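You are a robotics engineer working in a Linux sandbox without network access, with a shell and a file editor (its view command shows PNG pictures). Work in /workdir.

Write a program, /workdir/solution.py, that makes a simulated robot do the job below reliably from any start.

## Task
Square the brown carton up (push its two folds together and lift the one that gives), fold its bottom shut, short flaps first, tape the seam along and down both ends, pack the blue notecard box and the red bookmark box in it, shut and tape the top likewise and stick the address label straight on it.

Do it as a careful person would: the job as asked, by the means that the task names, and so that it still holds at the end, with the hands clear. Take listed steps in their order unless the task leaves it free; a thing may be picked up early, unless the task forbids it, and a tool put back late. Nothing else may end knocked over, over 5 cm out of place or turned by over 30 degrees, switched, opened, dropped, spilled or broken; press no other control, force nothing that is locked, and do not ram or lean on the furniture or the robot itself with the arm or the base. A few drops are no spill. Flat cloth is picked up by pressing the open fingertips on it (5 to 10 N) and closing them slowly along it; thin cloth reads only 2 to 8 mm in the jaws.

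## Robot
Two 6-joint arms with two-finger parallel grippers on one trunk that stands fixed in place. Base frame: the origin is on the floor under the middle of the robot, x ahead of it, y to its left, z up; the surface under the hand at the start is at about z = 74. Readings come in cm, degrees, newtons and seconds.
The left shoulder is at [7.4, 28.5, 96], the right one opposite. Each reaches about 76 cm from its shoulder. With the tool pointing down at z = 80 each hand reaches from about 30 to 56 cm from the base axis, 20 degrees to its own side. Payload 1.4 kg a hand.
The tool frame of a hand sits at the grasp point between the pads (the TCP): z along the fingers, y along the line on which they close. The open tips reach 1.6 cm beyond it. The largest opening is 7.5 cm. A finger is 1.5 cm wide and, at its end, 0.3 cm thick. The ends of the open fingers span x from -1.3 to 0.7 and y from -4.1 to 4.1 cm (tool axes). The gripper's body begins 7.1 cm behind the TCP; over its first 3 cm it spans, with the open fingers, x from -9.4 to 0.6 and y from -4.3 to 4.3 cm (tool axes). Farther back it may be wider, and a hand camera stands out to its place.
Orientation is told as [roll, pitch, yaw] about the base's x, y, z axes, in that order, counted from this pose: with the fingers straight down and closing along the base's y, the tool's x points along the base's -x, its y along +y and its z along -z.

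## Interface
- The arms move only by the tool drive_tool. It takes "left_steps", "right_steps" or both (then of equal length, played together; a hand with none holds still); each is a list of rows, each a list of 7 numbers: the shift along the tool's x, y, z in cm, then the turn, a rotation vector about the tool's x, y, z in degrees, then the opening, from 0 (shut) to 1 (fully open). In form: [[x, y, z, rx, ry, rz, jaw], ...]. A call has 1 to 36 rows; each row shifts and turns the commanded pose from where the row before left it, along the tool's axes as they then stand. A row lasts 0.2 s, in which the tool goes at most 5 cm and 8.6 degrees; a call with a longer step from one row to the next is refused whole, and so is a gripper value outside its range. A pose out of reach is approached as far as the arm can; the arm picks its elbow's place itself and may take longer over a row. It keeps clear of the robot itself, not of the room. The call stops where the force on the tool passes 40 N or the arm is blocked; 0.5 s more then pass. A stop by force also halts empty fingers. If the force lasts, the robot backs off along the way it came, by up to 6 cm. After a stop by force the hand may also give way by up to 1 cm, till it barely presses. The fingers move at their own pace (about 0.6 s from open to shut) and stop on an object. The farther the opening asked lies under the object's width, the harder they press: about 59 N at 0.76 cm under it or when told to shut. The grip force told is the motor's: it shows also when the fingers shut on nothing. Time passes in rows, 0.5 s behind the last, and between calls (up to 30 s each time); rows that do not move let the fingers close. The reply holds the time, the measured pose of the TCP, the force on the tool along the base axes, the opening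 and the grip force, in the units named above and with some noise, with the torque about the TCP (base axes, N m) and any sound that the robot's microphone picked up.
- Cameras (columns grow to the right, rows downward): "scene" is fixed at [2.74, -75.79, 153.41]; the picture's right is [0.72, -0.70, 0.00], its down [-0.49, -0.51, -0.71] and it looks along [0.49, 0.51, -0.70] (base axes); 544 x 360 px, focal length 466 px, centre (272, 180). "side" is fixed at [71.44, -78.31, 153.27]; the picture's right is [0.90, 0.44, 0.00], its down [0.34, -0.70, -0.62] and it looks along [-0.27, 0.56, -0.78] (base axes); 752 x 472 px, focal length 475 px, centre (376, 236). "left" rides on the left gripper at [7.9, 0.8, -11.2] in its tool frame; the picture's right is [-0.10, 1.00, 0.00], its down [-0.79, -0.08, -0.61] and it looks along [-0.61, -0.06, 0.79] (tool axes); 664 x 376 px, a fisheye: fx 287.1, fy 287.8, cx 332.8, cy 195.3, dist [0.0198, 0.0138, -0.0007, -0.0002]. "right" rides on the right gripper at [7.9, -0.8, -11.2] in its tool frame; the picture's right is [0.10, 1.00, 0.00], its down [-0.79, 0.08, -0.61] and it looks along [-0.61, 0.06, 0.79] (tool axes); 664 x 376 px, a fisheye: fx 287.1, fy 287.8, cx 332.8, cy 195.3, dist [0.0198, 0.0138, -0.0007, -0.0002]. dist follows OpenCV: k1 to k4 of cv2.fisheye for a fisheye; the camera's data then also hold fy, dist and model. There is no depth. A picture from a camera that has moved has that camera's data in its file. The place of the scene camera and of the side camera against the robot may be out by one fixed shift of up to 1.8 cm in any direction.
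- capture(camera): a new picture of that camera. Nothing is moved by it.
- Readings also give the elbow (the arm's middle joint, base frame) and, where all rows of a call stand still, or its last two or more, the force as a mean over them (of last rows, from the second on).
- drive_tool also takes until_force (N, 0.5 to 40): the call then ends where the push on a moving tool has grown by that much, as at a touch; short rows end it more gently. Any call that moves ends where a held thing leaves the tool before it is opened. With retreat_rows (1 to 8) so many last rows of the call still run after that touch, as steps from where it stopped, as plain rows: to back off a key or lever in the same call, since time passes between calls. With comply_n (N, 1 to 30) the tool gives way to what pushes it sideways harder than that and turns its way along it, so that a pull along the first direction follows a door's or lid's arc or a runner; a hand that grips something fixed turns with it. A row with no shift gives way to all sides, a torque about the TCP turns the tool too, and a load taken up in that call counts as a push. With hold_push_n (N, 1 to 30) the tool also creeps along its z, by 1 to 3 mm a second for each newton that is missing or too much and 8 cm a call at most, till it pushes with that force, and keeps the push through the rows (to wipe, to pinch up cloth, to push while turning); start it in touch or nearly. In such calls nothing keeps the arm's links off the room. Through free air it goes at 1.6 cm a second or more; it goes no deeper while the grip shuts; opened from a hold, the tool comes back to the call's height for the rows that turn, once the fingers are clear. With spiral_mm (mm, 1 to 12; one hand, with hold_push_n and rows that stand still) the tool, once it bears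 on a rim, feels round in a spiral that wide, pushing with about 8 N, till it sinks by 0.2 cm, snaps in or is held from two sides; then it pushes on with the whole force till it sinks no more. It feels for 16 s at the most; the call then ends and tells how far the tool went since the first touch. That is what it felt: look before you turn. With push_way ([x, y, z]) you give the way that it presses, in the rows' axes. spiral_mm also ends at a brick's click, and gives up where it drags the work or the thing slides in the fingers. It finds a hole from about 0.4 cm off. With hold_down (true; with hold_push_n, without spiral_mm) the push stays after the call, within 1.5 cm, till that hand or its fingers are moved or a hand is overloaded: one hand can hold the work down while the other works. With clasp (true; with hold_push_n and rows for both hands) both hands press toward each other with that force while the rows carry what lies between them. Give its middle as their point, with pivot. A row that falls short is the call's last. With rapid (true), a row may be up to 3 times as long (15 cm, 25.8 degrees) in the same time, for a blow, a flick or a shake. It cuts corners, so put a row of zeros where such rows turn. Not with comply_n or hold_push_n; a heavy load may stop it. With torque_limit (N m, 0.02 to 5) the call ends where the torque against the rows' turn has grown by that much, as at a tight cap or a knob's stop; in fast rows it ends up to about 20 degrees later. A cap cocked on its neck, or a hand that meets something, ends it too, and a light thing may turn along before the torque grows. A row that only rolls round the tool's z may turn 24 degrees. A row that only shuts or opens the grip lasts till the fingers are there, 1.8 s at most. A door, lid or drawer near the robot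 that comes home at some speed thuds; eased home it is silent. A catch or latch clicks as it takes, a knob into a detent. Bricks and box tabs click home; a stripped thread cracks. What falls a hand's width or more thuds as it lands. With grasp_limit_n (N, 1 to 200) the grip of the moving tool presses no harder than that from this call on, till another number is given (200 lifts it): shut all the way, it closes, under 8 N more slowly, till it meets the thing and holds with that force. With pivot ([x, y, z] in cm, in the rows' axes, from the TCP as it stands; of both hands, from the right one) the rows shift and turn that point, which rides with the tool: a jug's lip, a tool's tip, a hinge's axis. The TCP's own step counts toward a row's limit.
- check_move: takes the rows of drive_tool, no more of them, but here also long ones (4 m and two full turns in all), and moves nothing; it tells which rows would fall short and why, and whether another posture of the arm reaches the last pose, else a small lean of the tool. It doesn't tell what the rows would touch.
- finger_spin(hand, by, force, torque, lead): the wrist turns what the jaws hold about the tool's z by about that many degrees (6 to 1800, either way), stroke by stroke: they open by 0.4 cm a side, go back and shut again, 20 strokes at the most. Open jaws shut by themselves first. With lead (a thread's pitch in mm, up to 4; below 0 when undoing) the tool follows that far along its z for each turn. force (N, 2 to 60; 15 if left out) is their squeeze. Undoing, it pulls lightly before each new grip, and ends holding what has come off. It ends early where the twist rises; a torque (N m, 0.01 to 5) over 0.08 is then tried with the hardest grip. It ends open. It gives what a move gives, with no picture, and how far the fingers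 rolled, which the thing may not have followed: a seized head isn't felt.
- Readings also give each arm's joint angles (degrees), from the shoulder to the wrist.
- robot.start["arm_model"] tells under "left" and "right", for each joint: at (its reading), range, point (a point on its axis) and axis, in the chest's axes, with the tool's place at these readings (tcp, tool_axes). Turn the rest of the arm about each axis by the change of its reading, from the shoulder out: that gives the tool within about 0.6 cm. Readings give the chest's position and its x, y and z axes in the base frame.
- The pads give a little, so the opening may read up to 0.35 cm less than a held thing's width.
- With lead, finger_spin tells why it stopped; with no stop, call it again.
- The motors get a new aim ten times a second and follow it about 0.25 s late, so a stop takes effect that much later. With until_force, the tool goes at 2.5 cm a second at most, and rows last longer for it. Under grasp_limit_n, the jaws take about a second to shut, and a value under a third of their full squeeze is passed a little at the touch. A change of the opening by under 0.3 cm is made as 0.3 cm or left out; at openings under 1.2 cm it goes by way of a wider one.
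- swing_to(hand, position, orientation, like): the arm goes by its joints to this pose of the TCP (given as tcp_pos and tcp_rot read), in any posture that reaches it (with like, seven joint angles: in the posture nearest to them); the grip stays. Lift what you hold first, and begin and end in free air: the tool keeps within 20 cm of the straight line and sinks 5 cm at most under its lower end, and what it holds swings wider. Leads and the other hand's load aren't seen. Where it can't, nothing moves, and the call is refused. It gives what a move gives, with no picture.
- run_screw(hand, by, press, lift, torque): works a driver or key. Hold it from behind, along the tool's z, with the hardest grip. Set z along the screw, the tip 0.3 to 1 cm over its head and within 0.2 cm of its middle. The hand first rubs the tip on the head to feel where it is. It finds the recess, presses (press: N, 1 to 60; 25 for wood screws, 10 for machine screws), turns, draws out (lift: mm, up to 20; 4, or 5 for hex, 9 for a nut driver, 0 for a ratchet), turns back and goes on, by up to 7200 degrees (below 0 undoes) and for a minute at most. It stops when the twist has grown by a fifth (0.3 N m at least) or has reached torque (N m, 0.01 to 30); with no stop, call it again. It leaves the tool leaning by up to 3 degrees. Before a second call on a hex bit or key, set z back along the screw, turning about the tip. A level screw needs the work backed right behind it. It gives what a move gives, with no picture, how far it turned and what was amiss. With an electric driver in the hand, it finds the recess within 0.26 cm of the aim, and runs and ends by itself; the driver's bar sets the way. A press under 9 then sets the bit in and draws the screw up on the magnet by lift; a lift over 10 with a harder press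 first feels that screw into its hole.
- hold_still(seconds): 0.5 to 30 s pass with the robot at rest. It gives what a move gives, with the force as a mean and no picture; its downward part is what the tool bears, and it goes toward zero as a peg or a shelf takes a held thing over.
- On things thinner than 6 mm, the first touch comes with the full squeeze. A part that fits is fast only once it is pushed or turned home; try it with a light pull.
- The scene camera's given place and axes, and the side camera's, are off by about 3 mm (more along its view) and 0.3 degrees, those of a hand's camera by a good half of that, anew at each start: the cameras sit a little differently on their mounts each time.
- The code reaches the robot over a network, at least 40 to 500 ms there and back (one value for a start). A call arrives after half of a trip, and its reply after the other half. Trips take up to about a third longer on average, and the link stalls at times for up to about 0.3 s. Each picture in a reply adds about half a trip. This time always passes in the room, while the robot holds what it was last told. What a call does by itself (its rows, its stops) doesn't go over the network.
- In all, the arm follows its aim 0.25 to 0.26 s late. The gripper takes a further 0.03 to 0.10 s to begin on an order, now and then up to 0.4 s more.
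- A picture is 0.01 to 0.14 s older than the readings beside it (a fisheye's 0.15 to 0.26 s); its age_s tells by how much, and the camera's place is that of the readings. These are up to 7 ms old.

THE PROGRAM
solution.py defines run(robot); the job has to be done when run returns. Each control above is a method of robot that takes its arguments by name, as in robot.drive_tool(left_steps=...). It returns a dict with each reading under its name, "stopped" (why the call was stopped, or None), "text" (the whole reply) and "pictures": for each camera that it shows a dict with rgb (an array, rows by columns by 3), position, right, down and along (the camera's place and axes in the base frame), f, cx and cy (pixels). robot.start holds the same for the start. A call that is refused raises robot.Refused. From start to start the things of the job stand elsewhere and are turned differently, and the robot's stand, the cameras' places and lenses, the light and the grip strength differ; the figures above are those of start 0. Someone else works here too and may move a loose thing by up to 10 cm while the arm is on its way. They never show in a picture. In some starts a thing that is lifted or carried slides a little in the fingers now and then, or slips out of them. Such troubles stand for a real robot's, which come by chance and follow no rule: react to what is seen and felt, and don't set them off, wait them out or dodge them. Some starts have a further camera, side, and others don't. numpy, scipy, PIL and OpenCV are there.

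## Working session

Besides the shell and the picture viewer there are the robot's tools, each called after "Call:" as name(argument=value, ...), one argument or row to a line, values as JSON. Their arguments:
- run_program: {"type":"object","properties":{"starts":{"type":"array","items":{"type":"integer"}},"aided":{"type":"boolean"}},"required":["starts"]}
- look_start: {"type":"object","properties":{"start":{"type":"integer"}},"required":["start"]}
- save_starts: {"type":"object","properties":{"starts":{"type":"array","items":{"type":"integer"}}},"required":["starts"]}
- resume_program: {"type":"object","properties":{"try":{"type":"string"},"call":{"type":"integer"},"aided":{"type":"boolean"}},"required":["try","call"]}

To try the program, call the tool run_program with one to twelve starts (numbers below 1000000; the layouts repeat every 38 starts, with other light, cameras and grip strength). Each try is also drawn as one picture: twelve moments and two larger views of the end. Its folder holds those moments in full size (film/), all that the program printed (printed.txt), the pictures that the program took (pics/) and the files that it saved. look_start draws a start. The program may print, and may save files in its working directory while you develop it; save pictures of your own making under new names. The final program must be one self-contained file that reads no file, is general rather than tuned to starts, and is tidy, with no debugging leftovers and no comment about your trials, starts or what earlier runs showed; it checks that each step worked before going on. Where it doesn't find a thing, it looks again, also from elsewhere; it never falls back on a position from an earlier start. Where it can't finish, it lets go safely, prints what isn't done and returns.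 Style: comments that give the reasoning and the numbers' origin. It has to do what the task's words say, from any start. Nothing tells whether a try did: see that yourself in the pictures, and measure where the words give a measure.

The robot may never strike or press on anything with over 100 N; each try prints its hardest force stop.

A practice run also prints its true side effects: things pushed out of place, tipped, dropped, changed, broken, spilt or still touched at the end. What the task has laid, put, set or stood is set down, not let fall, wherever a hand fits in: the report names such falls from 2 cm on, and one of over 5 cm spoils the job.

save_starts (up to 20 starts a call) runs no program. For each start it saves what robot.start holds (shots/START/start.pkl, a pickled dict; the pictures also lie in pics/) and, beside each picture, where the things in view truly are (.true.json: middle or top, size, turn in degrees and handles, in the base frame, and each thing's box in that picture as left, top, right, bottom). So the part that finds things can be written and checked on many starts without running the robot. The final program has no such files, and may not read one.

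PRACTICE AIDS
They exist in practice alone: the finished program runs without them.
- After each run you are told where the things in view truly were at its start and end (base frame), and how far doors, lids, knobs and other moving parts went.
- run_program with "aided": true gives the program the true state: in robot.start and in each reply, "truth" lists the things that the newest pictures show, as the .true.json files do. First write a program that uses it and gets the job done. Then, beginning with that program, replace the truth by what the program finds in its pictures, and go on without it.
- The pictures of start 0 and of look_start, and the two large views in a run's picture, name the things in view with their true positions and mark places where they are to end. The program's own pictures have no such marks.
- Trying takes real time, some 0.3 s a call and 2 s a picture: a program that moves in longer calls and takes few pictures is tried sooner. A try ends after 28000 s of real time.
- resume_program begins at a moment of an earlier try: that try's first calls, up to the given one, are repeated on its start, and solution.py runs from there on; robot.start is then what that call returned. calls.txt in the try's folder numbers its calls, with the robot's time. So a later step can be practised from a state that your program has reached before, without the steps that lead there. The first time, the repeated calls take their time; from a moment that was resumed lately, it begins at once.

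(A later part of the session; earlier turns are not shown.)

```bash
cd /workdir; cat src/00_head.py src/10_arm.py
```

```text
"""Square a flat carton up, close and tape its bottom, pack it, close and tape its top, label it.

Lengths are in cm, angles in degrees, forces in N, all in the robot's base frame.
"""
from dataclasses import dataclass, field, replace
from itertools import combinations, islice, product

import cv2
import numpy as np
from scipy.optimize import least_squares
from scipy.spatial.transform import Rotation

X, Y, Z = np.eye(3)
HANDS = ("left", "right")
TABLE = 74.0


class Failed(Exception):
    """A step did not work; the message says what was missing."""


class Slipped(Failed):
    """What a hand carried has left its fingers."""


# ---------------------------------------------------------------- geometry

def vec(*values):
    return np.array(values if len(values) > 1 else values[0], float)


def unit(v):
    return vec(v) / np.linalg.norm(v)


def sin(degrees):
    return np.sin(np.radians(degrees))


def cos(degrees):
    return np.cos(np.radians(degrees))


def wrap(degrees, period=360):
    return (degrees + period / 2) % period - period / 2


def heading(v):
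    return np.degrees(np.arctan2(v[1], v[0]))


def level(degrees):
    """The level direction with that heading."""
    return vec(cos(degrees), sin(degrees), 0)


def turned(turn):
    """The matrix of a rotation vector given in degrees."""
    return Rotation.from_rotvec(vec(turn), degrees=True).as_matrix()


def turn_of(matrix):
    return Rotation.from_matrix(matrix).as_rotvec(degrees=True)


def axes(z, x):
    """Tool axes with z along the fingers and x as near to the given x as can be."""
    z = unit(z)
    x = unit(x - z * (z @ x))
    return np.c_[x, np.cross(z, x), z]


DOWN = np.diag([-1.0, 1.0, -1.0])


def pointing(towards, tilt, roll=0):
    """Fingers tilted from straight down towards a heading; at roll 0 the camera is behind them."""
    return turned(Z * towards) @ turned(-Y * tilt) @ DOWN @ turned(Z * roll)


@dataclass
class Box:
    centre: np.ndarray
    axes: np.ndarray
    half: np.ndarray

    def distance(self, points):
        out = np.abs((points - self.centre) @ self.axes) - self.half
        return np.linalg.norm(np.maximum(out, 0), axis=-1) + np.minimum(out.max(axis=-1), 0)

    def corners(self):
        signs = vec([(x, y, z) for x in (-1, 1) for y in (-1, 1) for z in (-1, 1)])
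        return self.centre + (signs * self.half) @ self.axes.T


def on_table(place, yaw, size):
    return Box(vec(place[0], place[1], TABLE + size[2] / 2), turned(Z * yaw), vec(size) / 2)


# ---------------------------------------------------------------- the arms

# Lengths and limits as robot.start["arm_model"] gives them. The joints are counted alike for
# both arms: heading, shoulder, elbow, wrist pitch, wrist yaw (0 = straight), roll.
UPPER_ARM, FOREARM, ELBOW_SET, WRIST_LINK = 26.4, 25.23, 13.76, 7.42
TCP_FROM_WRIST = vec(4.46, 0, 16.6)
LOWEST = vec(-140, -88, 15, -88, -88, -118)
HIGHEST = vec(140, 118, 175, 88, 88, 118)
# N cm per degree: how far the joints trail their command under a load.
STIFFNESS = vec(140, 140, 140, 18, 18, 18)
# Beyond that, gears and links give by this share more, which the readings do not show.
UNREAD_GIVE = 0.046
TIP = vec(0, 0, 1.6)
OPENING = 7.5
# The beam that carries the arms, and the mast on it.
TRUNK = (Box(vec(0, 0, 84), np.eye(3), vec(15, 45, 5)), Box(vec(-6, 0, 130), np.eye(3), vec(4, 4, 45)))


@dataclass
class Mount:
    """Where an arm's shoulder stands, how it leans, and by how much each joint's reading is off."""
    place: np.ndarray
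    turn: np.ndarray = field(default_factory=lambda: np.eye(3))
    offsets: np.ndarray = field(default_factory=lambda: np.zeros(6))


# What the robot believes of itself; its readings and commands are in these terms.
BELIEVED = {"left": Mount(vec(6, 30, 96)), "right": Mount(vec(6, -30, 96))}


def joints_for(mount, place, turn):
    wrist = (place - turn @ TCP_FROM_WRIST - mount.place) @ mount.turn
    turn = mount.turn.T @ turn
    out = level(heading(wrist))
    fingers = turn[:, 2]
    pitch = np.arctan2(fingers @ out, -fingers[2])
    reach = wrist @ out - 2 - WRIST_LINK * np.sin(pitch)
    height = wrist[2] + WRIST_LINK * np.cos(pitch)
    span = (reach ** 2 + height ** 2 - UPPER_ARM ** 2 - FOREARM ** 2) / (2 * UPPER_ARM * FOREARM)
    bend = np.arccos(np.clip(span, -1, 1))
    lean = np.arctan2(reach, height) - np.arctan2(FOREARM * np.sin(bend),
                                                  UPPER_ARM + FOREARM * np.cos(bend))
    back = -out * np.cos(pitch) - Z * np.sin(pitch)
    yaw = np.arcsin(np.clip(fingers[1] * out[0] - fingers[0] * out[1], -1, 1))
    roll = np.arctan2(turn[:, 0] @ np.cross(fingers, back), turn[:, 0] @ back)
    q = np.degrees([0, lean, bend, np.pi - pitch - lean - bend, yaw, roll])
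    return q + vec(heading(wrist), 0, ELBOW_SET, -ELBOW_SET, 0, 0) - mount.offsets


def slack(q):
    """Degrees left to the nearest joint limit; below 0 the pose is out of reach."""
    return np.minimum(q - LOWEST, HIGHEST - q).min(axis=-1)


class Posture:
    """Where the links are, for one set of joint angles or a whole array of them."""

    def __init__(self, mount, q):
        a = np.moveaxis(q + mount.offsets, -1, 0)[..., None]
        ahead, left, up = mount.turn.T
        out = ahead * cos(a[0]) + left * sin(a[0])
        side = np.cross(up, out)

        def in_plane(from_up):
            return out * sin(from_up) + up * cos(from_up)

        self.root = mount.place
        self.shoulder = mount.place + 2 * out
        self.elbow = self.shoulder + UPPER_ARM * in_plane(a[1])
        self.forearm_root = self.elbow + 6 * in_plane(a[1] + a[2] - 90)
        self.knuckle = self.elbow + FOREARM * in_plane(a[1] + a[2] - ELBOW_SET)
        link = in_plane(a[1] + a[2] + a[3])
        self.front = in_plane(a[1] + a[2] + a[3] - 90)
        self.wrist = self.knuckle + WRIST_LINK * link
        z = link * cos(a[4]) + side * sin(a[4])
        x = -self.front * cos(a[5]) - np.cross(z, self.front) * sin(a[5])
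        self.turn = np.stack([x, np.cross(z, x), z], axis=-1)
        self.place = self.wrist + self.turn @ TCP_FROM_WRIST
        self.joint_axes = (up, side, side, side, self.front, z)

    def torques(self, force, point):
        pivots = (self.root, self.shoulder, self.elbow, self.knuckle, self.wrist, self.wrist)
        return vec([axis @ np.cross(point - pivot, force) for axis, pivot in zip(self.joint_axes, pivots)])

    def sag(self):
        """How far the arm's own weight turns each joint without its reading showing it."""
        weights = ((13, (self.shoulder + self.elbow) / 2, 2), (12, (self.elbow + self.knuckle) / 2, 3),
                   (4, self.wrist, 4), (10, self.wrist + self.turn @ vec(1, 0, 5), 6))
        torque = sum(self.torques(-weight * Z, point) * (np.arange(6) < joints)
                     for weight, point, joints in weights)
        return UNREAD_GIVE * torque / STIFFNESS

    def balls(self, in_hand):
        """Centres and radii of balls that fill the arm; in_hand lists those of the tool."""
        links = [(self.shoulder + (self.elbow - self.shoulder) * k, 4.5) for k in (0.3, 0.55, 0.8, 1)]
        links += [(self.forearm_root + (self.knuckle - self.forearm_root) * k, 3.8)
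                  for k in np.linspace(0, 1, 6)]
        links += [(self.wrist + 6 * self.front, 4.3), (self.knuckle + 4 * self.front, 3)]
        held = self.place[..., None, :] + in_hand[:, :3] @ np.swapaxes(self.turn, -1, -2)
        centres = np.concatenate([np.stack([c for c, _ in links], axis=-2), held], axis=-2)
        return centres, np.r_[[r for _, r in links], in_hand[:, 3]]


def hand_balls(jaw):
    """The gripper as balls (x, y, z, radius in the tool frame): wedge fingers, body, camera."""
    gap = jaw * OPENING / 2
    balls = [(-4.46, 0, z, 3.2) for z in (-11, -14, -17)]
    balls += [(2, 0, -12.5, 1), (4.5, 0, -12.5, 1), (8.3, 0, -12.6, 2.1)]
    balls += [(x, y, -8.6, 1.9) for x in (-7.9, -4.4, -0.9) for y in (-2.8, 2.8)]
    for s in (-1, 1):
        balls += [(-0.2, s * (gap + 0.15), 0.9, 0.7), (-0.6, s * (gap + 0.3), -0.8, 1.1)]
        balls += [(x, s * (0.8 * gap + 0.5), -3, 1.3) for x in (-0.6, -2.6)]
        balls += [(x, s * (0.6 * gap + 0.9), -5.6, 1.5) for x in (-0.8, -4.4)]
    return vec(balls)


# So many of an arm's balls come before those of the fingers.
ABOVE_FINGERS = 24


def gap_to(balls, boxes):
    centres, radii = balls
    # The first two balls, next to the shoulder, always lie close to the trunk.
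    gaps = [(box.distance(centres[..., 2:, :]) - radii[2:]).min(axis=-1) for box in TRUNK]
    return np.min(gaps + [(box.distance(centres) - radii).min(axis=-1) for box in boxes], axis=0)


def gap_between(first, second):
    apart = np.linalg.norm(first[0][..., None, :] - second[0][..., None, :, :], axis=-1)
    return (apart - first[1][:, None] - second[1]).min(axis=(-1, -2))


def other_than(hand):
    return HANDS[hand == "left"]


@dataclass
class Aim:
    """A pose for the TCP, the force that the tool is to exert there, and the jaws' opening."""
    place: np.ndarray
    turn: np.ndarray
    jaw: float = None
    force: np.ndarray = field(default_factory=lambda: np.zeros(3))
    contact: np.ndarray = field(default_factory=TIP.copy)

    def shifted(self, by):
        return replace(self, place=self.place + by)

    def backed(self, by):
        return Aim(self.place - by * self.turn[:, 2], self.turn, self.jaw)

    def towards(self, other, k):
        return Aim(self.place + k * (other.place - self.place),
                   self.turn @ turned(k * turn_of(self.turn.T @ other.turn)),
                   other.jaw, self.force + k * (other.force - self.force), other.contact)

    @property
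    def tip(self):
        return self.place + self.turn @ TIP


def tips_at(point, turn, jaw=None, force=(0, 0, 0)):
    return Aim(point - turn @ TIP, turn, jaw, vec(force))


@dataclass
class Load:
    """What a hand carries, in its tool frame."""
    weight: float = 0.0
    centre: np.ndarray = field(default_factory=lambda: np.zeros(3))
    balls: np.ndarray = field(default_factory=lambda: np.zeros((0, 4)))


class Arms:
    """Moves the arms to absolute poses, allowing for their softness and keeping clear of things."""

    def __init__(self, robot):
        self.robot = robot
        self.reply = robot.start
        self.mount = dict(BELIEVED)
        self.load = {hand: Load() for hand in HANDS}
        self.command = {hand: self.reading(hand) for hand in HANDS}
        self.aim = {hand: self.measured(hand) for hand in HANDS}
        self.random = np.random.default_rng(0)

    def reading(self, hand):
        turn = Rotation.from_euler("xyz", self.reply[hand + "_tcp_rot"], degrees=True).as_matrix()
        return Aim(vec(self.reply[hand + "_tcp_pos"]), turn @ DOWN, min(1.0, self.width(hand) / OPENING))

    def bent_joints(self, hand, reading):
        """The joint angles behind a reading, with what they give unseen under weight and load."""
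        q, commanded = (joints_for(BELIEVED[hand], a.place, a.turn) for a in (reading, self.command[hand]))
        return q + Posture(BELIEVED[hand], q).sag() + UNREAD_GIVE * (q - commanded)

    def measured(self, hand):
        """Where the tool truly is."""
        reading = self.reading(hand)
        posture = Posture(self.mount[hand], self.bent_joints(hand, reading))
        return Aim(posture.place, posture.turn, reading.jaw)

    def width(self, hand):
        return max(0.0, self.reply[hand + "_grip_width"])

    def joints(self, hand, aim=None):
        aim = aim or self.aim[hand]
        return joints_for(self.mount[hand], aim.place, aim.turn)

    def command_for(self, hand, aim):
        """The joints are springs: to exert a force, command them that far beyond the pose."""
        q = self.joints(hand, aim)
        if slack(q) < -1:
            raise Failed(f"the {hand} hand cannot reach {aim.place.round()}")
        posture, load = Posture(self.mount[hand], q), self.load[hand]
        torque = posture.torques(aim.force, aim.place + aim.turn @ aim.contact)
        torque += posture.torques(load.weight * Z, aim.place + aim.turn @ load.centre)
        q = q - posture.sag() + (1 + UNREAD_GIVE) * torque / STIFFNESS
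        posture = Posture(BELIEVED[hand], np.clip(q, LOWEST + 1.5, HIGHEST - 1.5))
        return Aim(posture.place, posture.turn, aim.jaw)

    def move(self, step=2.0, turn=6.0, options=None, **ways):
        """Run through lists of aims, one list a hand, together; False if the robot stopped early."""
        ways = {hand: way if isinstance(way, list) else [way] for hand, way in ways.items()}
        rows = {hand: [] for hand in ways}
        last = {hand: (self.aim[hand], self.command[hand]) for hand in ways}
        for aims in zip(*ways.values()):
            new, count = {}, 1
            for hand, aim in zip(ways, aims):
                aim = replace(aim, jaw=last[hand][0].jaw) if aim.jaw is None else aim
                new[hand] = (aim, self.command_for(hand, aim))
                before, after = last[hand][1], new[hand][1]
                count = max(count, np.linalg.norm(after.place - before.place) / step,
                            np.linalg.norm(turn_of(before.turn.T @ after.turn)) / turn)
            count = int(np.ceil(count - 1e-6))
            for hand in ways:
                rows[hand] += [tuple(a.towards(b, k / count) for a, b in zip(last[hand], new[hand]))
                               for k in range(1, count + 1)]
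            last = new
        for first in range(0, len(rows[hand]), 36):
            if not self.send({hand: r[first:first + 36] for hand, r in rows.items()}, options or {}):
                return False
        return True

    def send(self, rows, options):
        steps = {}
        for hand, pairs in rows.items():
            steps[hand + "_steps"] = []
            for aim, command in pairs:
                before = self.command[hand]
                row = [*((command.place - before.place) @ before.turn),
                       *turn_of(before.turn.T @ command.turn), command.jaw]
                steps[hand + "_steps"].append([float(v) for v in row])
                self.aim[hand], self.command[hand] = aim, command
        self.reply = self.robot.drive_tool(**steps, **options)
        stopped = self.reply["stopped"] or any("out of reach" in key for key in self.reply)
        if stopped:
            # After a stop the robot counts its rows from where the tools stand.
            for hand in HANDS if self.reply["stopped"] else rows:
                self.command[hand] = replace(self.reading(hand), jaw=self.aim[hand].jaw)
            for hand in rows:
                self.aim[hand] = replace(self.measured(hand), jaw=self.aim[hand].jaw)
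            if "left the tool" in (self.reply["stopped"] or "") and any(self.load[h].weight for h in rows):
                raise Slipped(self.reply["stopped"])
        return not stopped

    def grip(self, hand, jaw, **options):
        """Open or shut the jaws and return what they then hold."""
        self.move(options=options, **{hand: replace(self.aim[hand], jaw=jaw)})
        return self.width(hand)

    def balls(self, hand, q, jaw=None, load=None):
        in_hand = hand_balls(self.aim[hand].jaw if jaw is None else jaw)
        return Posture(self.mount[hand], q).balls(np.r_[in_hand, (load or self.load[hand]).balls])

    def clearance(self, hand, q, boxes, jaw=None):
        """The least gap between that arm, at joint angles q, and the boxes, the trunk and its twin."""
        balls, other = self.balls(hand, q, jaw), other_than(hand)
        return np.minimum(gap_to(balls, boxes), gap_between(balls, self.balls(other, self.joints(other))))

    def ease(self, boxes, touched=(), loads=None, **ways):
        """The room in cm that the ways would leave, counting 4 degrees to a joint's limit as 1 cm.

        The fingers and their load may meet the touched boxes, and the hand come 2 cm closer to them.
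        """
        room, balls = np.inf, []
        for hand, way in ways.items():
            way = way if isinstance(way, list) else [way]
            q = vec([self.joints(hand, aim) for aim in way])
            room = min(room, slack(q).min() / 4)
            if room < 0:
                return room
            centres, radii = self.balls(hand, q, max(aim.jaw or 0 for aim in way), (loads or {}).get(hand))
            balls.append((centres, radii))
            room = min(room, gap_to(balls[-1], boxes).min(),
                       gap_to((centres[:, :ABOVE_FINGERS], radii[:ABOVE_FINGERS] - 2), touched).min())
        return min(room, gap_between(*balls).min()) if len(balls) == 2 else room

    def route(self, hand, goal, boxes, jaw, margin):
        """Joint-space corners of a short way to the goal that keeps the margin, or None."""
        start = self.joints(hand)
        lever = vec(1, 1, 0.8, 0.5, 0.45, 0.3)
        ends = [(q, self.clearance(hand, q, boxes, jaw) - 0.3) for q in (start, goal)]

        def length(a, b):
            return np.linalg.norm((a - b) * lever, axis=-1)

        def free(a, b):
            q = np.linspace(a, b, int(length(a, b) / 2.5) + 2)
            # Close to its ends the way may be as tight as they are.
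            need = np.min([gap + 0.12 * length(q, end) for end, gap in ends], axis=0)
            return (self.clearance(hand, q, boxes, jaw) >= np.minimum(need, margin)).all()

        if free(start, goal):
            return [start, goal]
        for spread in (15, 30, 45):
            mix = self.random.uniform(-0.1, 1.1, (400, 1))
            via = start + mix * (goal - start) + self.random.normal(0, spread, (400, 6))
            via = via[slack(via) > 6]
            via = via[self.clearance(hand, via, boxes, jaw) > margin]
            via = via[np.argsort(length(via, start) + length(via, goal))][:70]
            near, far = [], []
            for q in via:
                from_start, to_goal = free(start, q), free(q, goal)
                if from_start and to_goal:
                    return [start, q, goal]
                near += [q] * bool(from_start)
                far += [q] * bool(to_goal)
            pairs = sorted(((a, b) for a in near for b in far),
                           key=lambda p: length(start, p[0]) + length(*p) + length(p[1], goal))
            for a, b in pairs[:80]:
                if free(a, b):
                    return [start, a, b, goal]
        return None

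    def travel(self, hand, aim, boxes):
        """Go through free air to the aim."""
        goal = self.joints(hand, aim)
        if slack(goal) < 0:
            raise Failed(f"the {hand} hand cannot reach {aim.place.round()}")
        jaw = self.aim[hand].jaw if aim.jaw is None else aim.jaw
        widest = max(jaw, self.aim[hand].jaw)
        for _ in range(3):
            # The tool cuts corners and trails its command by up to 2 cm in a quick move.
            corners = self.route(hand, goal, boxes, widest, 3) or self.route(hand, goal, boxes, widest, 1)
            if corners is None:
                break
            way = []
            for a, b in zip(corners, corners[1:]):
                posture = Posture(self.mount[hand], np.linspace(a, b, int(np.abs(a - b).max() / 4) + 2)[1:])
                way += [Aim(p, t, jaw) for p, t in zip(posture.place, posture.turn)]
            if self.move(step=4.5, turn=8.4, **{hand: way}):
                return
        raise Failed(f"the {hand} hand finds no free way to {aim.place.round()}")
```

```bash
cd /workdir; cat src/30_shapes.py src/40_room.py
```

```text
# ---------------------------------------------------------------- shapes in pictures

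def above(value, edge, soft=0.04):
    return np.clip((value - edge) / (2 * soft) + 0.5, 0, 1)


def colour_classes(colours, view):
    """How well each pixel fits each material, from 0 to 1.

    The table is neutral grey, so its colour in the same picture takes out the lamp and the camera.
    The edges lie midway between the materials' log colour ratios.
    """
    tint, light = tint_and_light(colours)
    tint, light = tint - view.table_tint, light - view.table_light
    redder, yellower = tint[..., 0] - tint[..., 1], tint[..., 1] - tint[..., 2]
    red = above(redder, 0.25, 0.08) * above(0.55 * redder, yellower)
    card = above(yellower, 0.15) * above(0.62, yellower) * above(yellower, 0.9 * redder)
    roll = above(yellower, 0.45, 0.1)
    blue = above(-redder - yellower, 0.2, 0.06)
    white = above(light, 0.45, 0.1) * above(0.14, np.abs(yellower)) * above(0.3, np.abs(redder))
    return {"card": card, "gun": np.maximum(red, roll), "white": white,
            "blue": np.maximum(blue, 0.75 * white), "red": np.maximum(red, 0.75 * white)}


class Sight:
    """What one picture says about a thing: a cut-out around it, each pixel for it or against it."""

    def __init__(self, view, centre, radius, material, table, others=()):
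        ray = centre - view.place
        far = np.linalg.norm(ray)
        slope = min(1.4, radius / np.sqrt(max(far ** 2 - radius ** 2, 1)))
        self.place, self.turn = view.place, axes(ray, view.turn[:, 0] + 1e-3)
        self.focal = min(1.3 * view.focal[0], 130 / slope)
        self.half = int(self.focal * slope)
        steps = np.arange(-self.half, self.half + 1) / self.focal
        self.rays = np.stack(np.broadcast_arrays(steps, steps[:, None], 1), axis=-1) @ self.turn.T
        self.colours, free = view.sample(self.place + self.rays)
        for other in others:
            free &= self.cover(other.parts()) == 0
        votes = 2 * colour_classes(self.colours, view)[material] - 1
        # Beyond the table the room may have any colour, so there a match proves nothing.
        behind = self.place + self.rays * (TABLE - self.place[2]) / np.minimum(self.rays[..., 2:], -1e-3)
        votes = np.where(table.distance(behind) < 0.1, votes, np.minimum(votes, 0))
        self.votes = (votes * free).astype(np.float32)
        # A pixel's area at the thing, with the sharper picture counting for more.
        self.weight = far / self.focal

    def cover(self, parts):
        mask = np.zeros(self.rays.shape[:2], np.uint8)
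        p = (np.concatenate(parts) - self.place) @ self.turn
        pixels = (16 * (self.half + self.focal * p[:, :2] / np.maximum(p[:, 2:], 1))).astype(np.int32)
        first = 0
        for part in parts:
            cv2.fillConvexPoly(mask, cv2.convexHull(pixels[first:first + len(part)]), 1, cv2.LINE_8, 4)
            first += len(part)
        return mask

    def score(self, parts):
        return self.weight * float(np.vdot(self.votes, self.cover(parts)))


def agreement(sights, parts):
    """From -1 to 1, how far the pixels inside the outline show the thing, and the share seen at all."""
    masks = [sight.cover(parts) for sight in sights]
    seen = sum(s.weight * np.abs(s.votes[m > 0]).sum() for s, m in zip(sights, masks))
    whole = sum(s.weight * m.sum() for s, m in zip(sights, masks))
    return sum(sight.score(parts) for sight in sights) / (seen + 1), seen / (whole + 1)


def best_fit(sights, shape, spread):
    """The changes to a shape, expected to be about as large as spread, that suit the pictures best.

    An evolution strategy: try a cloud of changes, then move and reshape the cloud towards the best.
    """
    random, size = np.random.default_rng(0), len(spread)
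    middle, cloud = np.zeros(size), np.eye(size)
    for _ in range(14 + 2 * size):
        tries = random.multivariate_normal(middle, cloud, 16 + 4 * size)
        scores = []
        for one in tries:
            parts = shape(one * spread).parts()
            scores.append(sum(sight.score(parts) for sight in sights) - 0.5 * one @ one)
        best = tries[np.argsort(scores)[-4 - size:]] - middle
        middle, cloud = middle + best.mean(axis=0), 0.4 * cloud + 0.6 * best.T @ best / len(best)
    return shape(middle * spread)


def block(x, y, z):
    """The corners of a block between those limits."""
    return vec([(a, b, c) for a in x for b in y for c in z])


def drum(x, y, z, radius):
    return vec([(x + radius * cos(a), y + radius * sin(a), c) for a in range(0, 360, 20) for c in z])


@dataclass
class Thing:
    """A rigid thing: its outline as convex parts, and the box around it, in its own frame."""
    name: str
    material: str
    size: np.ndarray
    outline: list
    place: np.ndarray = field(default_factory=lambda: np.zeros(3))
    turn: np.ndarray = field(default_factory=lambda: np.eye(3))

    def parts(self):
        return [self.place + part @ self.turn.T for part in self.outline]

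    def box(self):
        return Box(self.place, self.turn, self.size / 2)

    def slid(self, change):
        return replace(self, place=self.place + (*change[:2], 0), turn=turned(Z * change[2]) @ self.turn)

    @property
    def yaw(self):
        return heading(self.turn[:, 0])


def brick(name, material, size, height=None):
    size = vec(size)
    return Thing(name, material, size, [block(*np.outer(size, (-0.5, 0.5)))],
                 Z * (TABLE + (height or size[2] / 2)))


def plan_votes(views, material, height, table):
    """On a 1 cm grid at that height: how far the pictures agree that the material is there."""
    grid = PLAN[::PER_CM, ::PER_CM] * (1, 1, 0) + Z * height
    total, count = np.zeros(grid.shape[:2]), np.zeros(grid.shape[:2])
    for view in views:
        colours, free = view.sample(grid)
        rays = grid - view.place
        weight = free * np.maximum(-rays[..., 2] / np.linalg.norm(rays, axis=-1) - 0.3, 0)
        total += weight * (2 * colour_classes(colours, view)[material] - 1)
        count += weight
    votes = (total / (count + 0.05)).astype(np.float32)
    return grid, np.where(table.distance(PLAN[::PER_CM, ::PER_CM]) < 0.1, votes, np.minimum(votes, 0))


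def search_plan(views, thing, table, others=()):
    """The place and turn, to about 1 cm and 5 degrees, at which the thing's plan fits best."""
    grid, votes = plan_votes(views, thing.material, thing.place[2], table)
    for other in others:
        for part in other.parts():
            corners = np.round(part[:, 1::-1] - grid[0, 0, 1::-1]).astype(np.int32)
            cv2.fillConvexPoly(votes, cv2.convexHull(corners), -0.5)
    half = int(max(np.linalg.norm(part[:, :2] - thing.place[:2], axis=1).max() for part in thing.parts())) + 3
    best = (-np.inf, None)
    for yaw in range(0, 360, 6):
        inside = np.zeros((2 * half + 1,) * 2, np.uint8)
        for part in thing.slid((0, 0, yaw)).parts():
            corners = np.round(part[:, 1::-1] - thing.place[1::-1] + half).astype(np.int32)
            cv2.fillConvexPoly(inside, cv2.convexHull(corners), 1)
        # The rim around it must not be of the same colour, or any larger patch would do.
        rim = cv2.dilate(inside, np.ones((5, 5), np.uint8)) - inside
        fit = cv2.filter2D(votes, -1, inside / inside.sum() - 0.5 * rim / rim.sum(),
                           borderType=cv2.BORDER_CONSTANT)
        at = np.unravel_index(fit.argmax(), fit.shape)
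        if fit[at] > best[0]:
            best = (fit[at], thing.slid((*(grid[at] - thing.place)[:2], yaw)))
    return best[1]


# ---------------------------------------------------------------- the things of the job

# Sizes are those of the things themselves. The carton: between the middles of its walls.
LENGTH, WIDTH, HEIGHT, CARD = 21.0, 14.4, 9.6, 0.35
# Per wall (two short, two long): its flaps' creases from mid-height, their length and width.
CREASE, FLAP, FLAP_WIDTH = vec(4.4, 4.4, 4.8, 4.8), vec(7.2, 7.2, 7.4, 7.4), vec(13.4, 13.4, 20.4, 20.4)


@dataclass
class Carton:
    """The axes run along the long walls, across them, and through the tube to its upper end.

    Walls and flaps are counted: short at +x, short at -x, long at +y, long at -y.
    A flap is at 0 degrees in line with its wall and at 90 when shut.
    """
    place: np.ndarray
    turn: np.ndarray
    corner: float = 90.0
    upper: np.ndarray = field(default_factory=lambda: np.zeros(4))
    lower: np.ndarray = field(default_factory=lambda: np.zeros(4))
    name = "carton"
    material = "card"

    def walls(self):
        """Each wall's middle, the direction along it and its inward normal."""
        d, n, _ = self.turn.T
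        short, out = n * sin(self.corner) - d * cos(self.corner), d * sin(self.corner) + n * cos(self.corner)
        middles = self.place + vec(d * LENGTH, -d * LENGTH, short * WIDTH, -short * WIDTH) / 2
        return middles, vec(short, short, d, d), vec(-out, out, -n, n)

    def parts(self):
        middles, along, inward = self.walls()
        u = self.turn[:, 2]
        plates = [(middles, along * vec(WIDTH, WIDTH, LENGTH, LENGTH)[:, None], CREASE[:, None] * 2 * u, inward)]
        for end, angles in ((u, self.upper[:, None]), (-u, self.lower[:, None])):
            reach = (end * cos(angles) + inward * sin(angles)) * FLAP[:, None]
            plates.append((middles + CREASE[:, None] * end + reach / 2, along * FLAP_WIDTH[:, None], reach,
                           inward * cos(angles) - end * sin(angles)))
        signs = block((-0.5, 0.5), (-0.5, 0.5), (-CARD / 2, CARD / 2))
        return [part for centres, *edges in plates for part in centres[:, None] + signs @ np.stack(edges, axis=1)]

    def hinge(self, k):
        """The middle of an upper flap's crease, and the way in which it folds."""
        middles, _, inward = self.walls()
        return middles[k] + CREASE[k] * self.turn[:, 2], inward[k]

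    def box(self):
        corners = (np.concatenate(self.parts()) - self.place) @ self.turn
        low, high = corners.min(axis=0), corners.max(axis=0)
        return Box(self.place + self.turn @ (low + high) / 2, self.turn, (high - low) / 2)

    def slid(self, change):
        return replace(self, place=self.place + (*change[:2], 0), turn=turned(Z * change[2]) @ self.turn)

    def bent(self, change):
        """Slid, with its corner angle changed, and the upper flaps if the change goes on."""
        corner = self.corner + change[3]
        rise = self.turn[2, 1] * WIDTH / 2 * (sin(corner) - sin(self.corner))
        return replace(self, place=self.place + rise * Z, corner=corner,
                       upper=self.upper + (change[4:] if len(change) > 4 else 0)).slid(change)

    @property
    def yaw(self):
        return heading(self.turn[:, 0])


def lying_carton(place, yaw, corner):
    """The tube on one of its long walls."""
    d = level(yaw)
    return Carton(vec(*place[:2], TABLE + CARD / 2 + WIDTH / 2 * sin(corner)), np.c_[d, Z, np.cross(d, Z)], corner)


def standing_carton(place, yaw, on_flaps):
    """The tube on end: on its open flaps, or on its shut bottom."""
    if on_flaps:
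        return Carton(vec(*place[:2], TABLE + CREASE[2] + FLAP[2]), turned(Z * yaw))
    return Carton(vec(*place[:2], TABLE + CREASE[2] + CARD / 2), turned(Z * yaw), lower=SHUT)


SHUT = np.full(4, 90.0)
# Two layers of card with a little air between them.
FLAT = 3.5
GOODS = (brick("blue notecard box", "blue", (5.4, 9.6, 3.2)), brick("red bookmark box", "red", (4.6, 12, 2.6)))
LABEL = brick("label", "white", (6.4, 9.6, 0.02), height=7.5)
FEEDER = brick("label feeder", None, (12, 11.8, 7.5))
# The leaflet leans back on a stand; its white lower margin is what is looked for.
LEAFLET_FOOT = brick("leaflet", "white", (1.5, 42, 1.5))
GUN = Thing("tape gun", "gun", vec(30.7, 12.5, 5.8),
            [drum(3.75, 0.85, (-2.35, 2.45), 5.4), block((-15.25, -3), (-2.8, -0.6), (-1.75, 1.75))], Z * (TABLE + 2.9))


# ---------------------------------------------------------------- the workplace

def table_top(views):
    """The table as a box: only at its height do all pictures show the same mottling."""
    patterns, bare = vec([mottling(view) for view in views]).swapaxes(0, 1)
    squares = (patterns ** 2).sum(axis=0)
    shared, whole = (cv2.blur(a, (7, 7)) for a in (patterns.sum(axis=0) ** 2 - squares,
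                                                   squares * (bare.sum(axis=0) - 1)))
    alike = shared > 0.6 * whole + 1e-4
    rows, columns = (np.flatnonzero(alike.sum(axis=k) > 12 * PER_CM) for k in (1, 0))
    low, high = PLAN[rows[0], columns[0]] - 10 * Z, PLAN[rows[-1], columns[-1]]
    return Box((low + high) / 2, np.eye(3), (high - low) / 2)


def leaflet_at(foot):
    """The sheet rises 26.5 cm over 19.3 cm; the wedge under it is taken to be full."""
    turn = turned(Z * wrap(foot.yaw, 180)) @ turned(Y * -54)
    sheet = brick("leaflet", None, (33, 43, 12))
    return replace(sheet, place=foot.place + turn @ vec(15.5, 0, -6), turn=turn)


def feeder_under(label):
    """The label sticks out of its feeder towards the robot."""
    yaw = wrap(label.yaw + 90, 180)
    return FEEDER.slid((*(label.place + 3.5 * level(yaw))[:2], yaw))


def choose(what, candidates, rate, ample=2.0):
    """The first candidate that leaves ample room, or else the one that leaves the most."""
    best, most = None, -0.5
    for candidate in candidates:
        room = rate(candidate)
        if room >= ample:
            return candidate
        if room > most:
            best, most = candidate, room
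    check(best is not None, f"there is no room to {what}")
    return best


def check(condition, complaint):
    if not condition:
        raise Failed(complaint)


def apart(first, second):
    """The gap between two boxes along the axis that parts them best; below 0 they overlap."""
    ways = np.c_[first.axes, second.axes].T
    reach = sum(np.abs(ways @ box.axes) @ box.half for box in (first, second))
    return (np.abs(ways @ (first.centre - second.centre)) - reach).max()


# Out of the other arm's way, with the hand high beside the trunk.
REST = vec(-50, -20, 125, 75, 0, 0)
# In the tool's frame: the middle of the part of the picture that the fingers leave free.
GAZE = unit((-0.25, 0, 0.97))


class Work:
    """The robot with all that it has found out about the table and the things on it."""

    def __init__(self, robot):
        self.robot = robot
        self.arms = Arms(robot)
        self.eyes = Eyes(robot, self.arms)
        self.table = None
        self.things = {}
        # Each thing's place when first taken, and the grip on the gun.
        self.homes, self.gun_grip = {}, None

    @property
    def carton(self):
        return self.things["carton"]

    @property
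    def edge(self):
        return self.table.centre[0] - self.table.half[0]

    def note(self, thing):
        self.things[thing.name] = thing
        return thing

    def boxes(self, *without):
        """What the arms keep clear of. A wall may stand behind the table and at its right end."""
        if self.table is None:
            # Until it has been seen: anything up to 9 cm tall on the table, 32 cm out of reach.
            return [on_table((60, 0), 0, (84, 240, 9)), on_table((85, 0), 0, (36, 240, 32))]
        walls = [Box(self.table.centre + way * (self.table.half + 22), np.eye(3), 200 - 180 * np.abs(way))
                 for way in (X, -Y)]
        things = [thing.box() for name, thing in self.things.items() if name not in without]
        return walls + things + [self.table] * ("table" not in without)

    def ease(self, *touched, loads=None, **ways):
        """The room that the ways leave; the fingers may meet the table and the things named."""
        near = [self.table] + [self.things[name].box() for name in touched if name in self.things]
        return self.arms.ease(self.boxes("table", *touched), near, loads, **ways)

    def gap_round(self, thing, *without):
        """The gap that the thing would keep from the others."""
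        box = thing.box()
        return min(apart(box, other) for other in self.boxes("table", thing.name, *without))

    def over_table(self, points):
        """How far the points lie inside the table's outline."""
        return (self.table.half - np.abs(vec(points) - self.table.centre))[..., :2].min()

    def travel(self, *without, **aims):
        """Bring the hands to their aims, one after the other, clearing the way where needed."""
        def gap(hand):
            return self.arms.clearance(hand, self.arms.joints(hand, aims[hand]), [], aims[hand].jaw)

        for hand in sorted(aims, key=gap, reverse=True):
            other = other_than(hand)
            arrived = other in aims and np.allclose(self.arms.aim[other].place, aims[other].place, atol=0.1)
            if gap(hand) < 4 and not arrived and not self.arms.aim[other].force.any():
                self.rest(other)
            self.arms.travel(hand, aims[hand], self.boxes(*without))

    def rest(self, *hands):
        for hand in hands:
            posture = Posture(self.arms.mount[hand], REST * MIRROR[hand])
            self.arms.travel(hand, Aim(posture.place, posture.turn), self.boxes())

    def picture(self, *cameras):
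        # A hand's picture is up to 0.26 s old, so the arms have to be at rest before it.
        self.arms.reply = self.robot.hold_still(seconds=0.5)
        return [self.eyes.take(camera) for camera in cameras]

    def outlooks(self, hand, point, distance):
        """Poses from which the hand's camera sees the point, those near the present one first."""
        camera, aims = self.eyes.seat[hand][0], []
        for towards, tilt, roll in product(range(-90, 91, 30), (20, 40), (0, -50, 50)):
            turn = pointing(towards + (-30 if hand == "left" else 30), tilt, roll) @ axes(GAZE, X).T
            aims.append(Aim(point - turn @ (distance * GAZE + camera), turn))
        now = self.arms.joints(hand)
        return sorted(aims, key=lambda aim: np.linalg.norm(self.arms.joints(hand, aim) - now))

    def look_at(self, hand, point, distance):
        """Take the hand to where its camera has a free view of the point, and take a picture."""
        other = other_than(hand)
        twin, radii = self.arms.balls(other, self.arms.joints(other))

        def rate(aim):
            line = np.linspace(aim.place + aim.turn @ self.eyes.seat[hand][0], point, 8)[:6]
            free = (np.linalg.norm(line[:, None] - twin, axis=-1) - radii).min() - 3
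            return min(free, self.arms.ease(self.boxes(), **{hand: aim, other: self.arms.aim[other]}))

        self.travel(**{hand: choose("look", self.outlooks(hand, point, distance), rate, ample=4)})
        return self.picture(hand)

    def sights(self, thing, views):
        """The best few sights of the thing, where it is thought to be."""
        box = thing.box()
        others = [other for name, other in self.things.items()
                  if name != thing.name and (thing.name, name) != (LABEL.name, FEEDER.name)]
        sights = [Sight(view, box.centre, np.linalg.norm(box.half) + 3, thing.material, self.table, others)
                  for view in views if (box.centre - view.place) @ view.turn[:, 2] > 0]
        parts = thing.parts()
        return sorted(sights, key=lambda s: -s.weight * np.abs(s.votes * s.cover(parts)).sum())[:5]

    def fit(self, thing, views, shape=None, spread=(1, 1, 5)):
        """The thing as the pictures show it, or None if it is not about where it was thought."""
        sights = self.sights(thing, views)
        thing = best_fit(sights, shape or thing.slid, vec(spread))
        match, seen = agreement(sights, thing.parts())
        return thing if match > 0.4 and seen > 0.15 else None

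    def search(self, thing, views):
        """Look for the thing all over the table."""
        others = [other for name, other in self.things.items() if name not in (thing.name, FEEDER.name)]
        return self.fit(search_plan(views, thing, self.table, others), views)

    def sweep(self, postures=SURVEY):
        """Pictures of the whole table from both hands and the fixed cameras."""
        views = []
        for hand in HANDS:
            self.rest(other_than(hand))
            for q in postures * MIRROR[hand]:
                if self.table is None or self.arms.clearance(hand, q, self.boxes()) > 3:
                    posture = Posture(self.arms.mount[hand], q)
                    self.arms.travel(hand, Aim(posture.place, posture.turn, 0), self.boxes())
                    views += self.picture(hand)
        self.rest(hand)
        return views + self.picture(*self.eyes.fixed)

    def inspect(self, spread, hands=HANDS):
        """Look at the carton and fit its place, turn, corner angle and, given more spreads, upper flaps."""
        views = [view for hand in hands for view in self.look_at(hand, self.carton.box().centre, 38)]
        found = self.fit(self.carton, views + self.picture(*self.eyes.fixed), self.carton.bent, spread)
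        check(found, "the carton is not as it should be")
        return self.note(found)

    def find(self, thing, views):
        """The thing where it now is: near its known place, else anywhere in these or new pictures."""
        found = self.fit(thing, views) or self.search(thing, self.sweep())
        check(found, f"the {thing.name} is not to be seen")
        return self.note(found)


def survey(work):
    """Calibrate the arms and cameras, and find the table and all things on it."""
    views = work.sweep()
    matches, error = calibrate(work.eyes, views)
    # A good fit has over a thousand matches that agree to about 0.03 of a pixel's angle times 100.
    check(matches > 300 and error < 0.1, "the arms could not be calibrated on the table's pattern")
    for hand in HANDS:
        work.arms.aim[hand] = work.arms.measured(hand)
    work.table = table_top(views)
    work.things = {}
    foot = work.search(LEAFLET_FOOT, views)
    if foot:
        work.note(leaflet_at(foot))
    for thing in (GUN, *GOODS, LABEL, lying_carton((0, 0), 0, FLAT)):
        found = work.search(thing, views) or work.search(thing, work.sweep())
        check(found, f"the {thing.name} is not to be seen")
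        work.note(found)
    work.note(feeder_under(work.things[LABEL.name]))
    # End for end the flat carton has the same outline but for the slits between its flaps.
    sights = work.sights(work.carton, views)
    work.note(max((best_fit(sights, work.carton.slid((0, 0, turn)).slid, vec(0.5, 0.5, 2)) for turn in (0, 180)),
                  key=lambda carton: sum(sight.score(carton.parts()) for sight in sights)))
```

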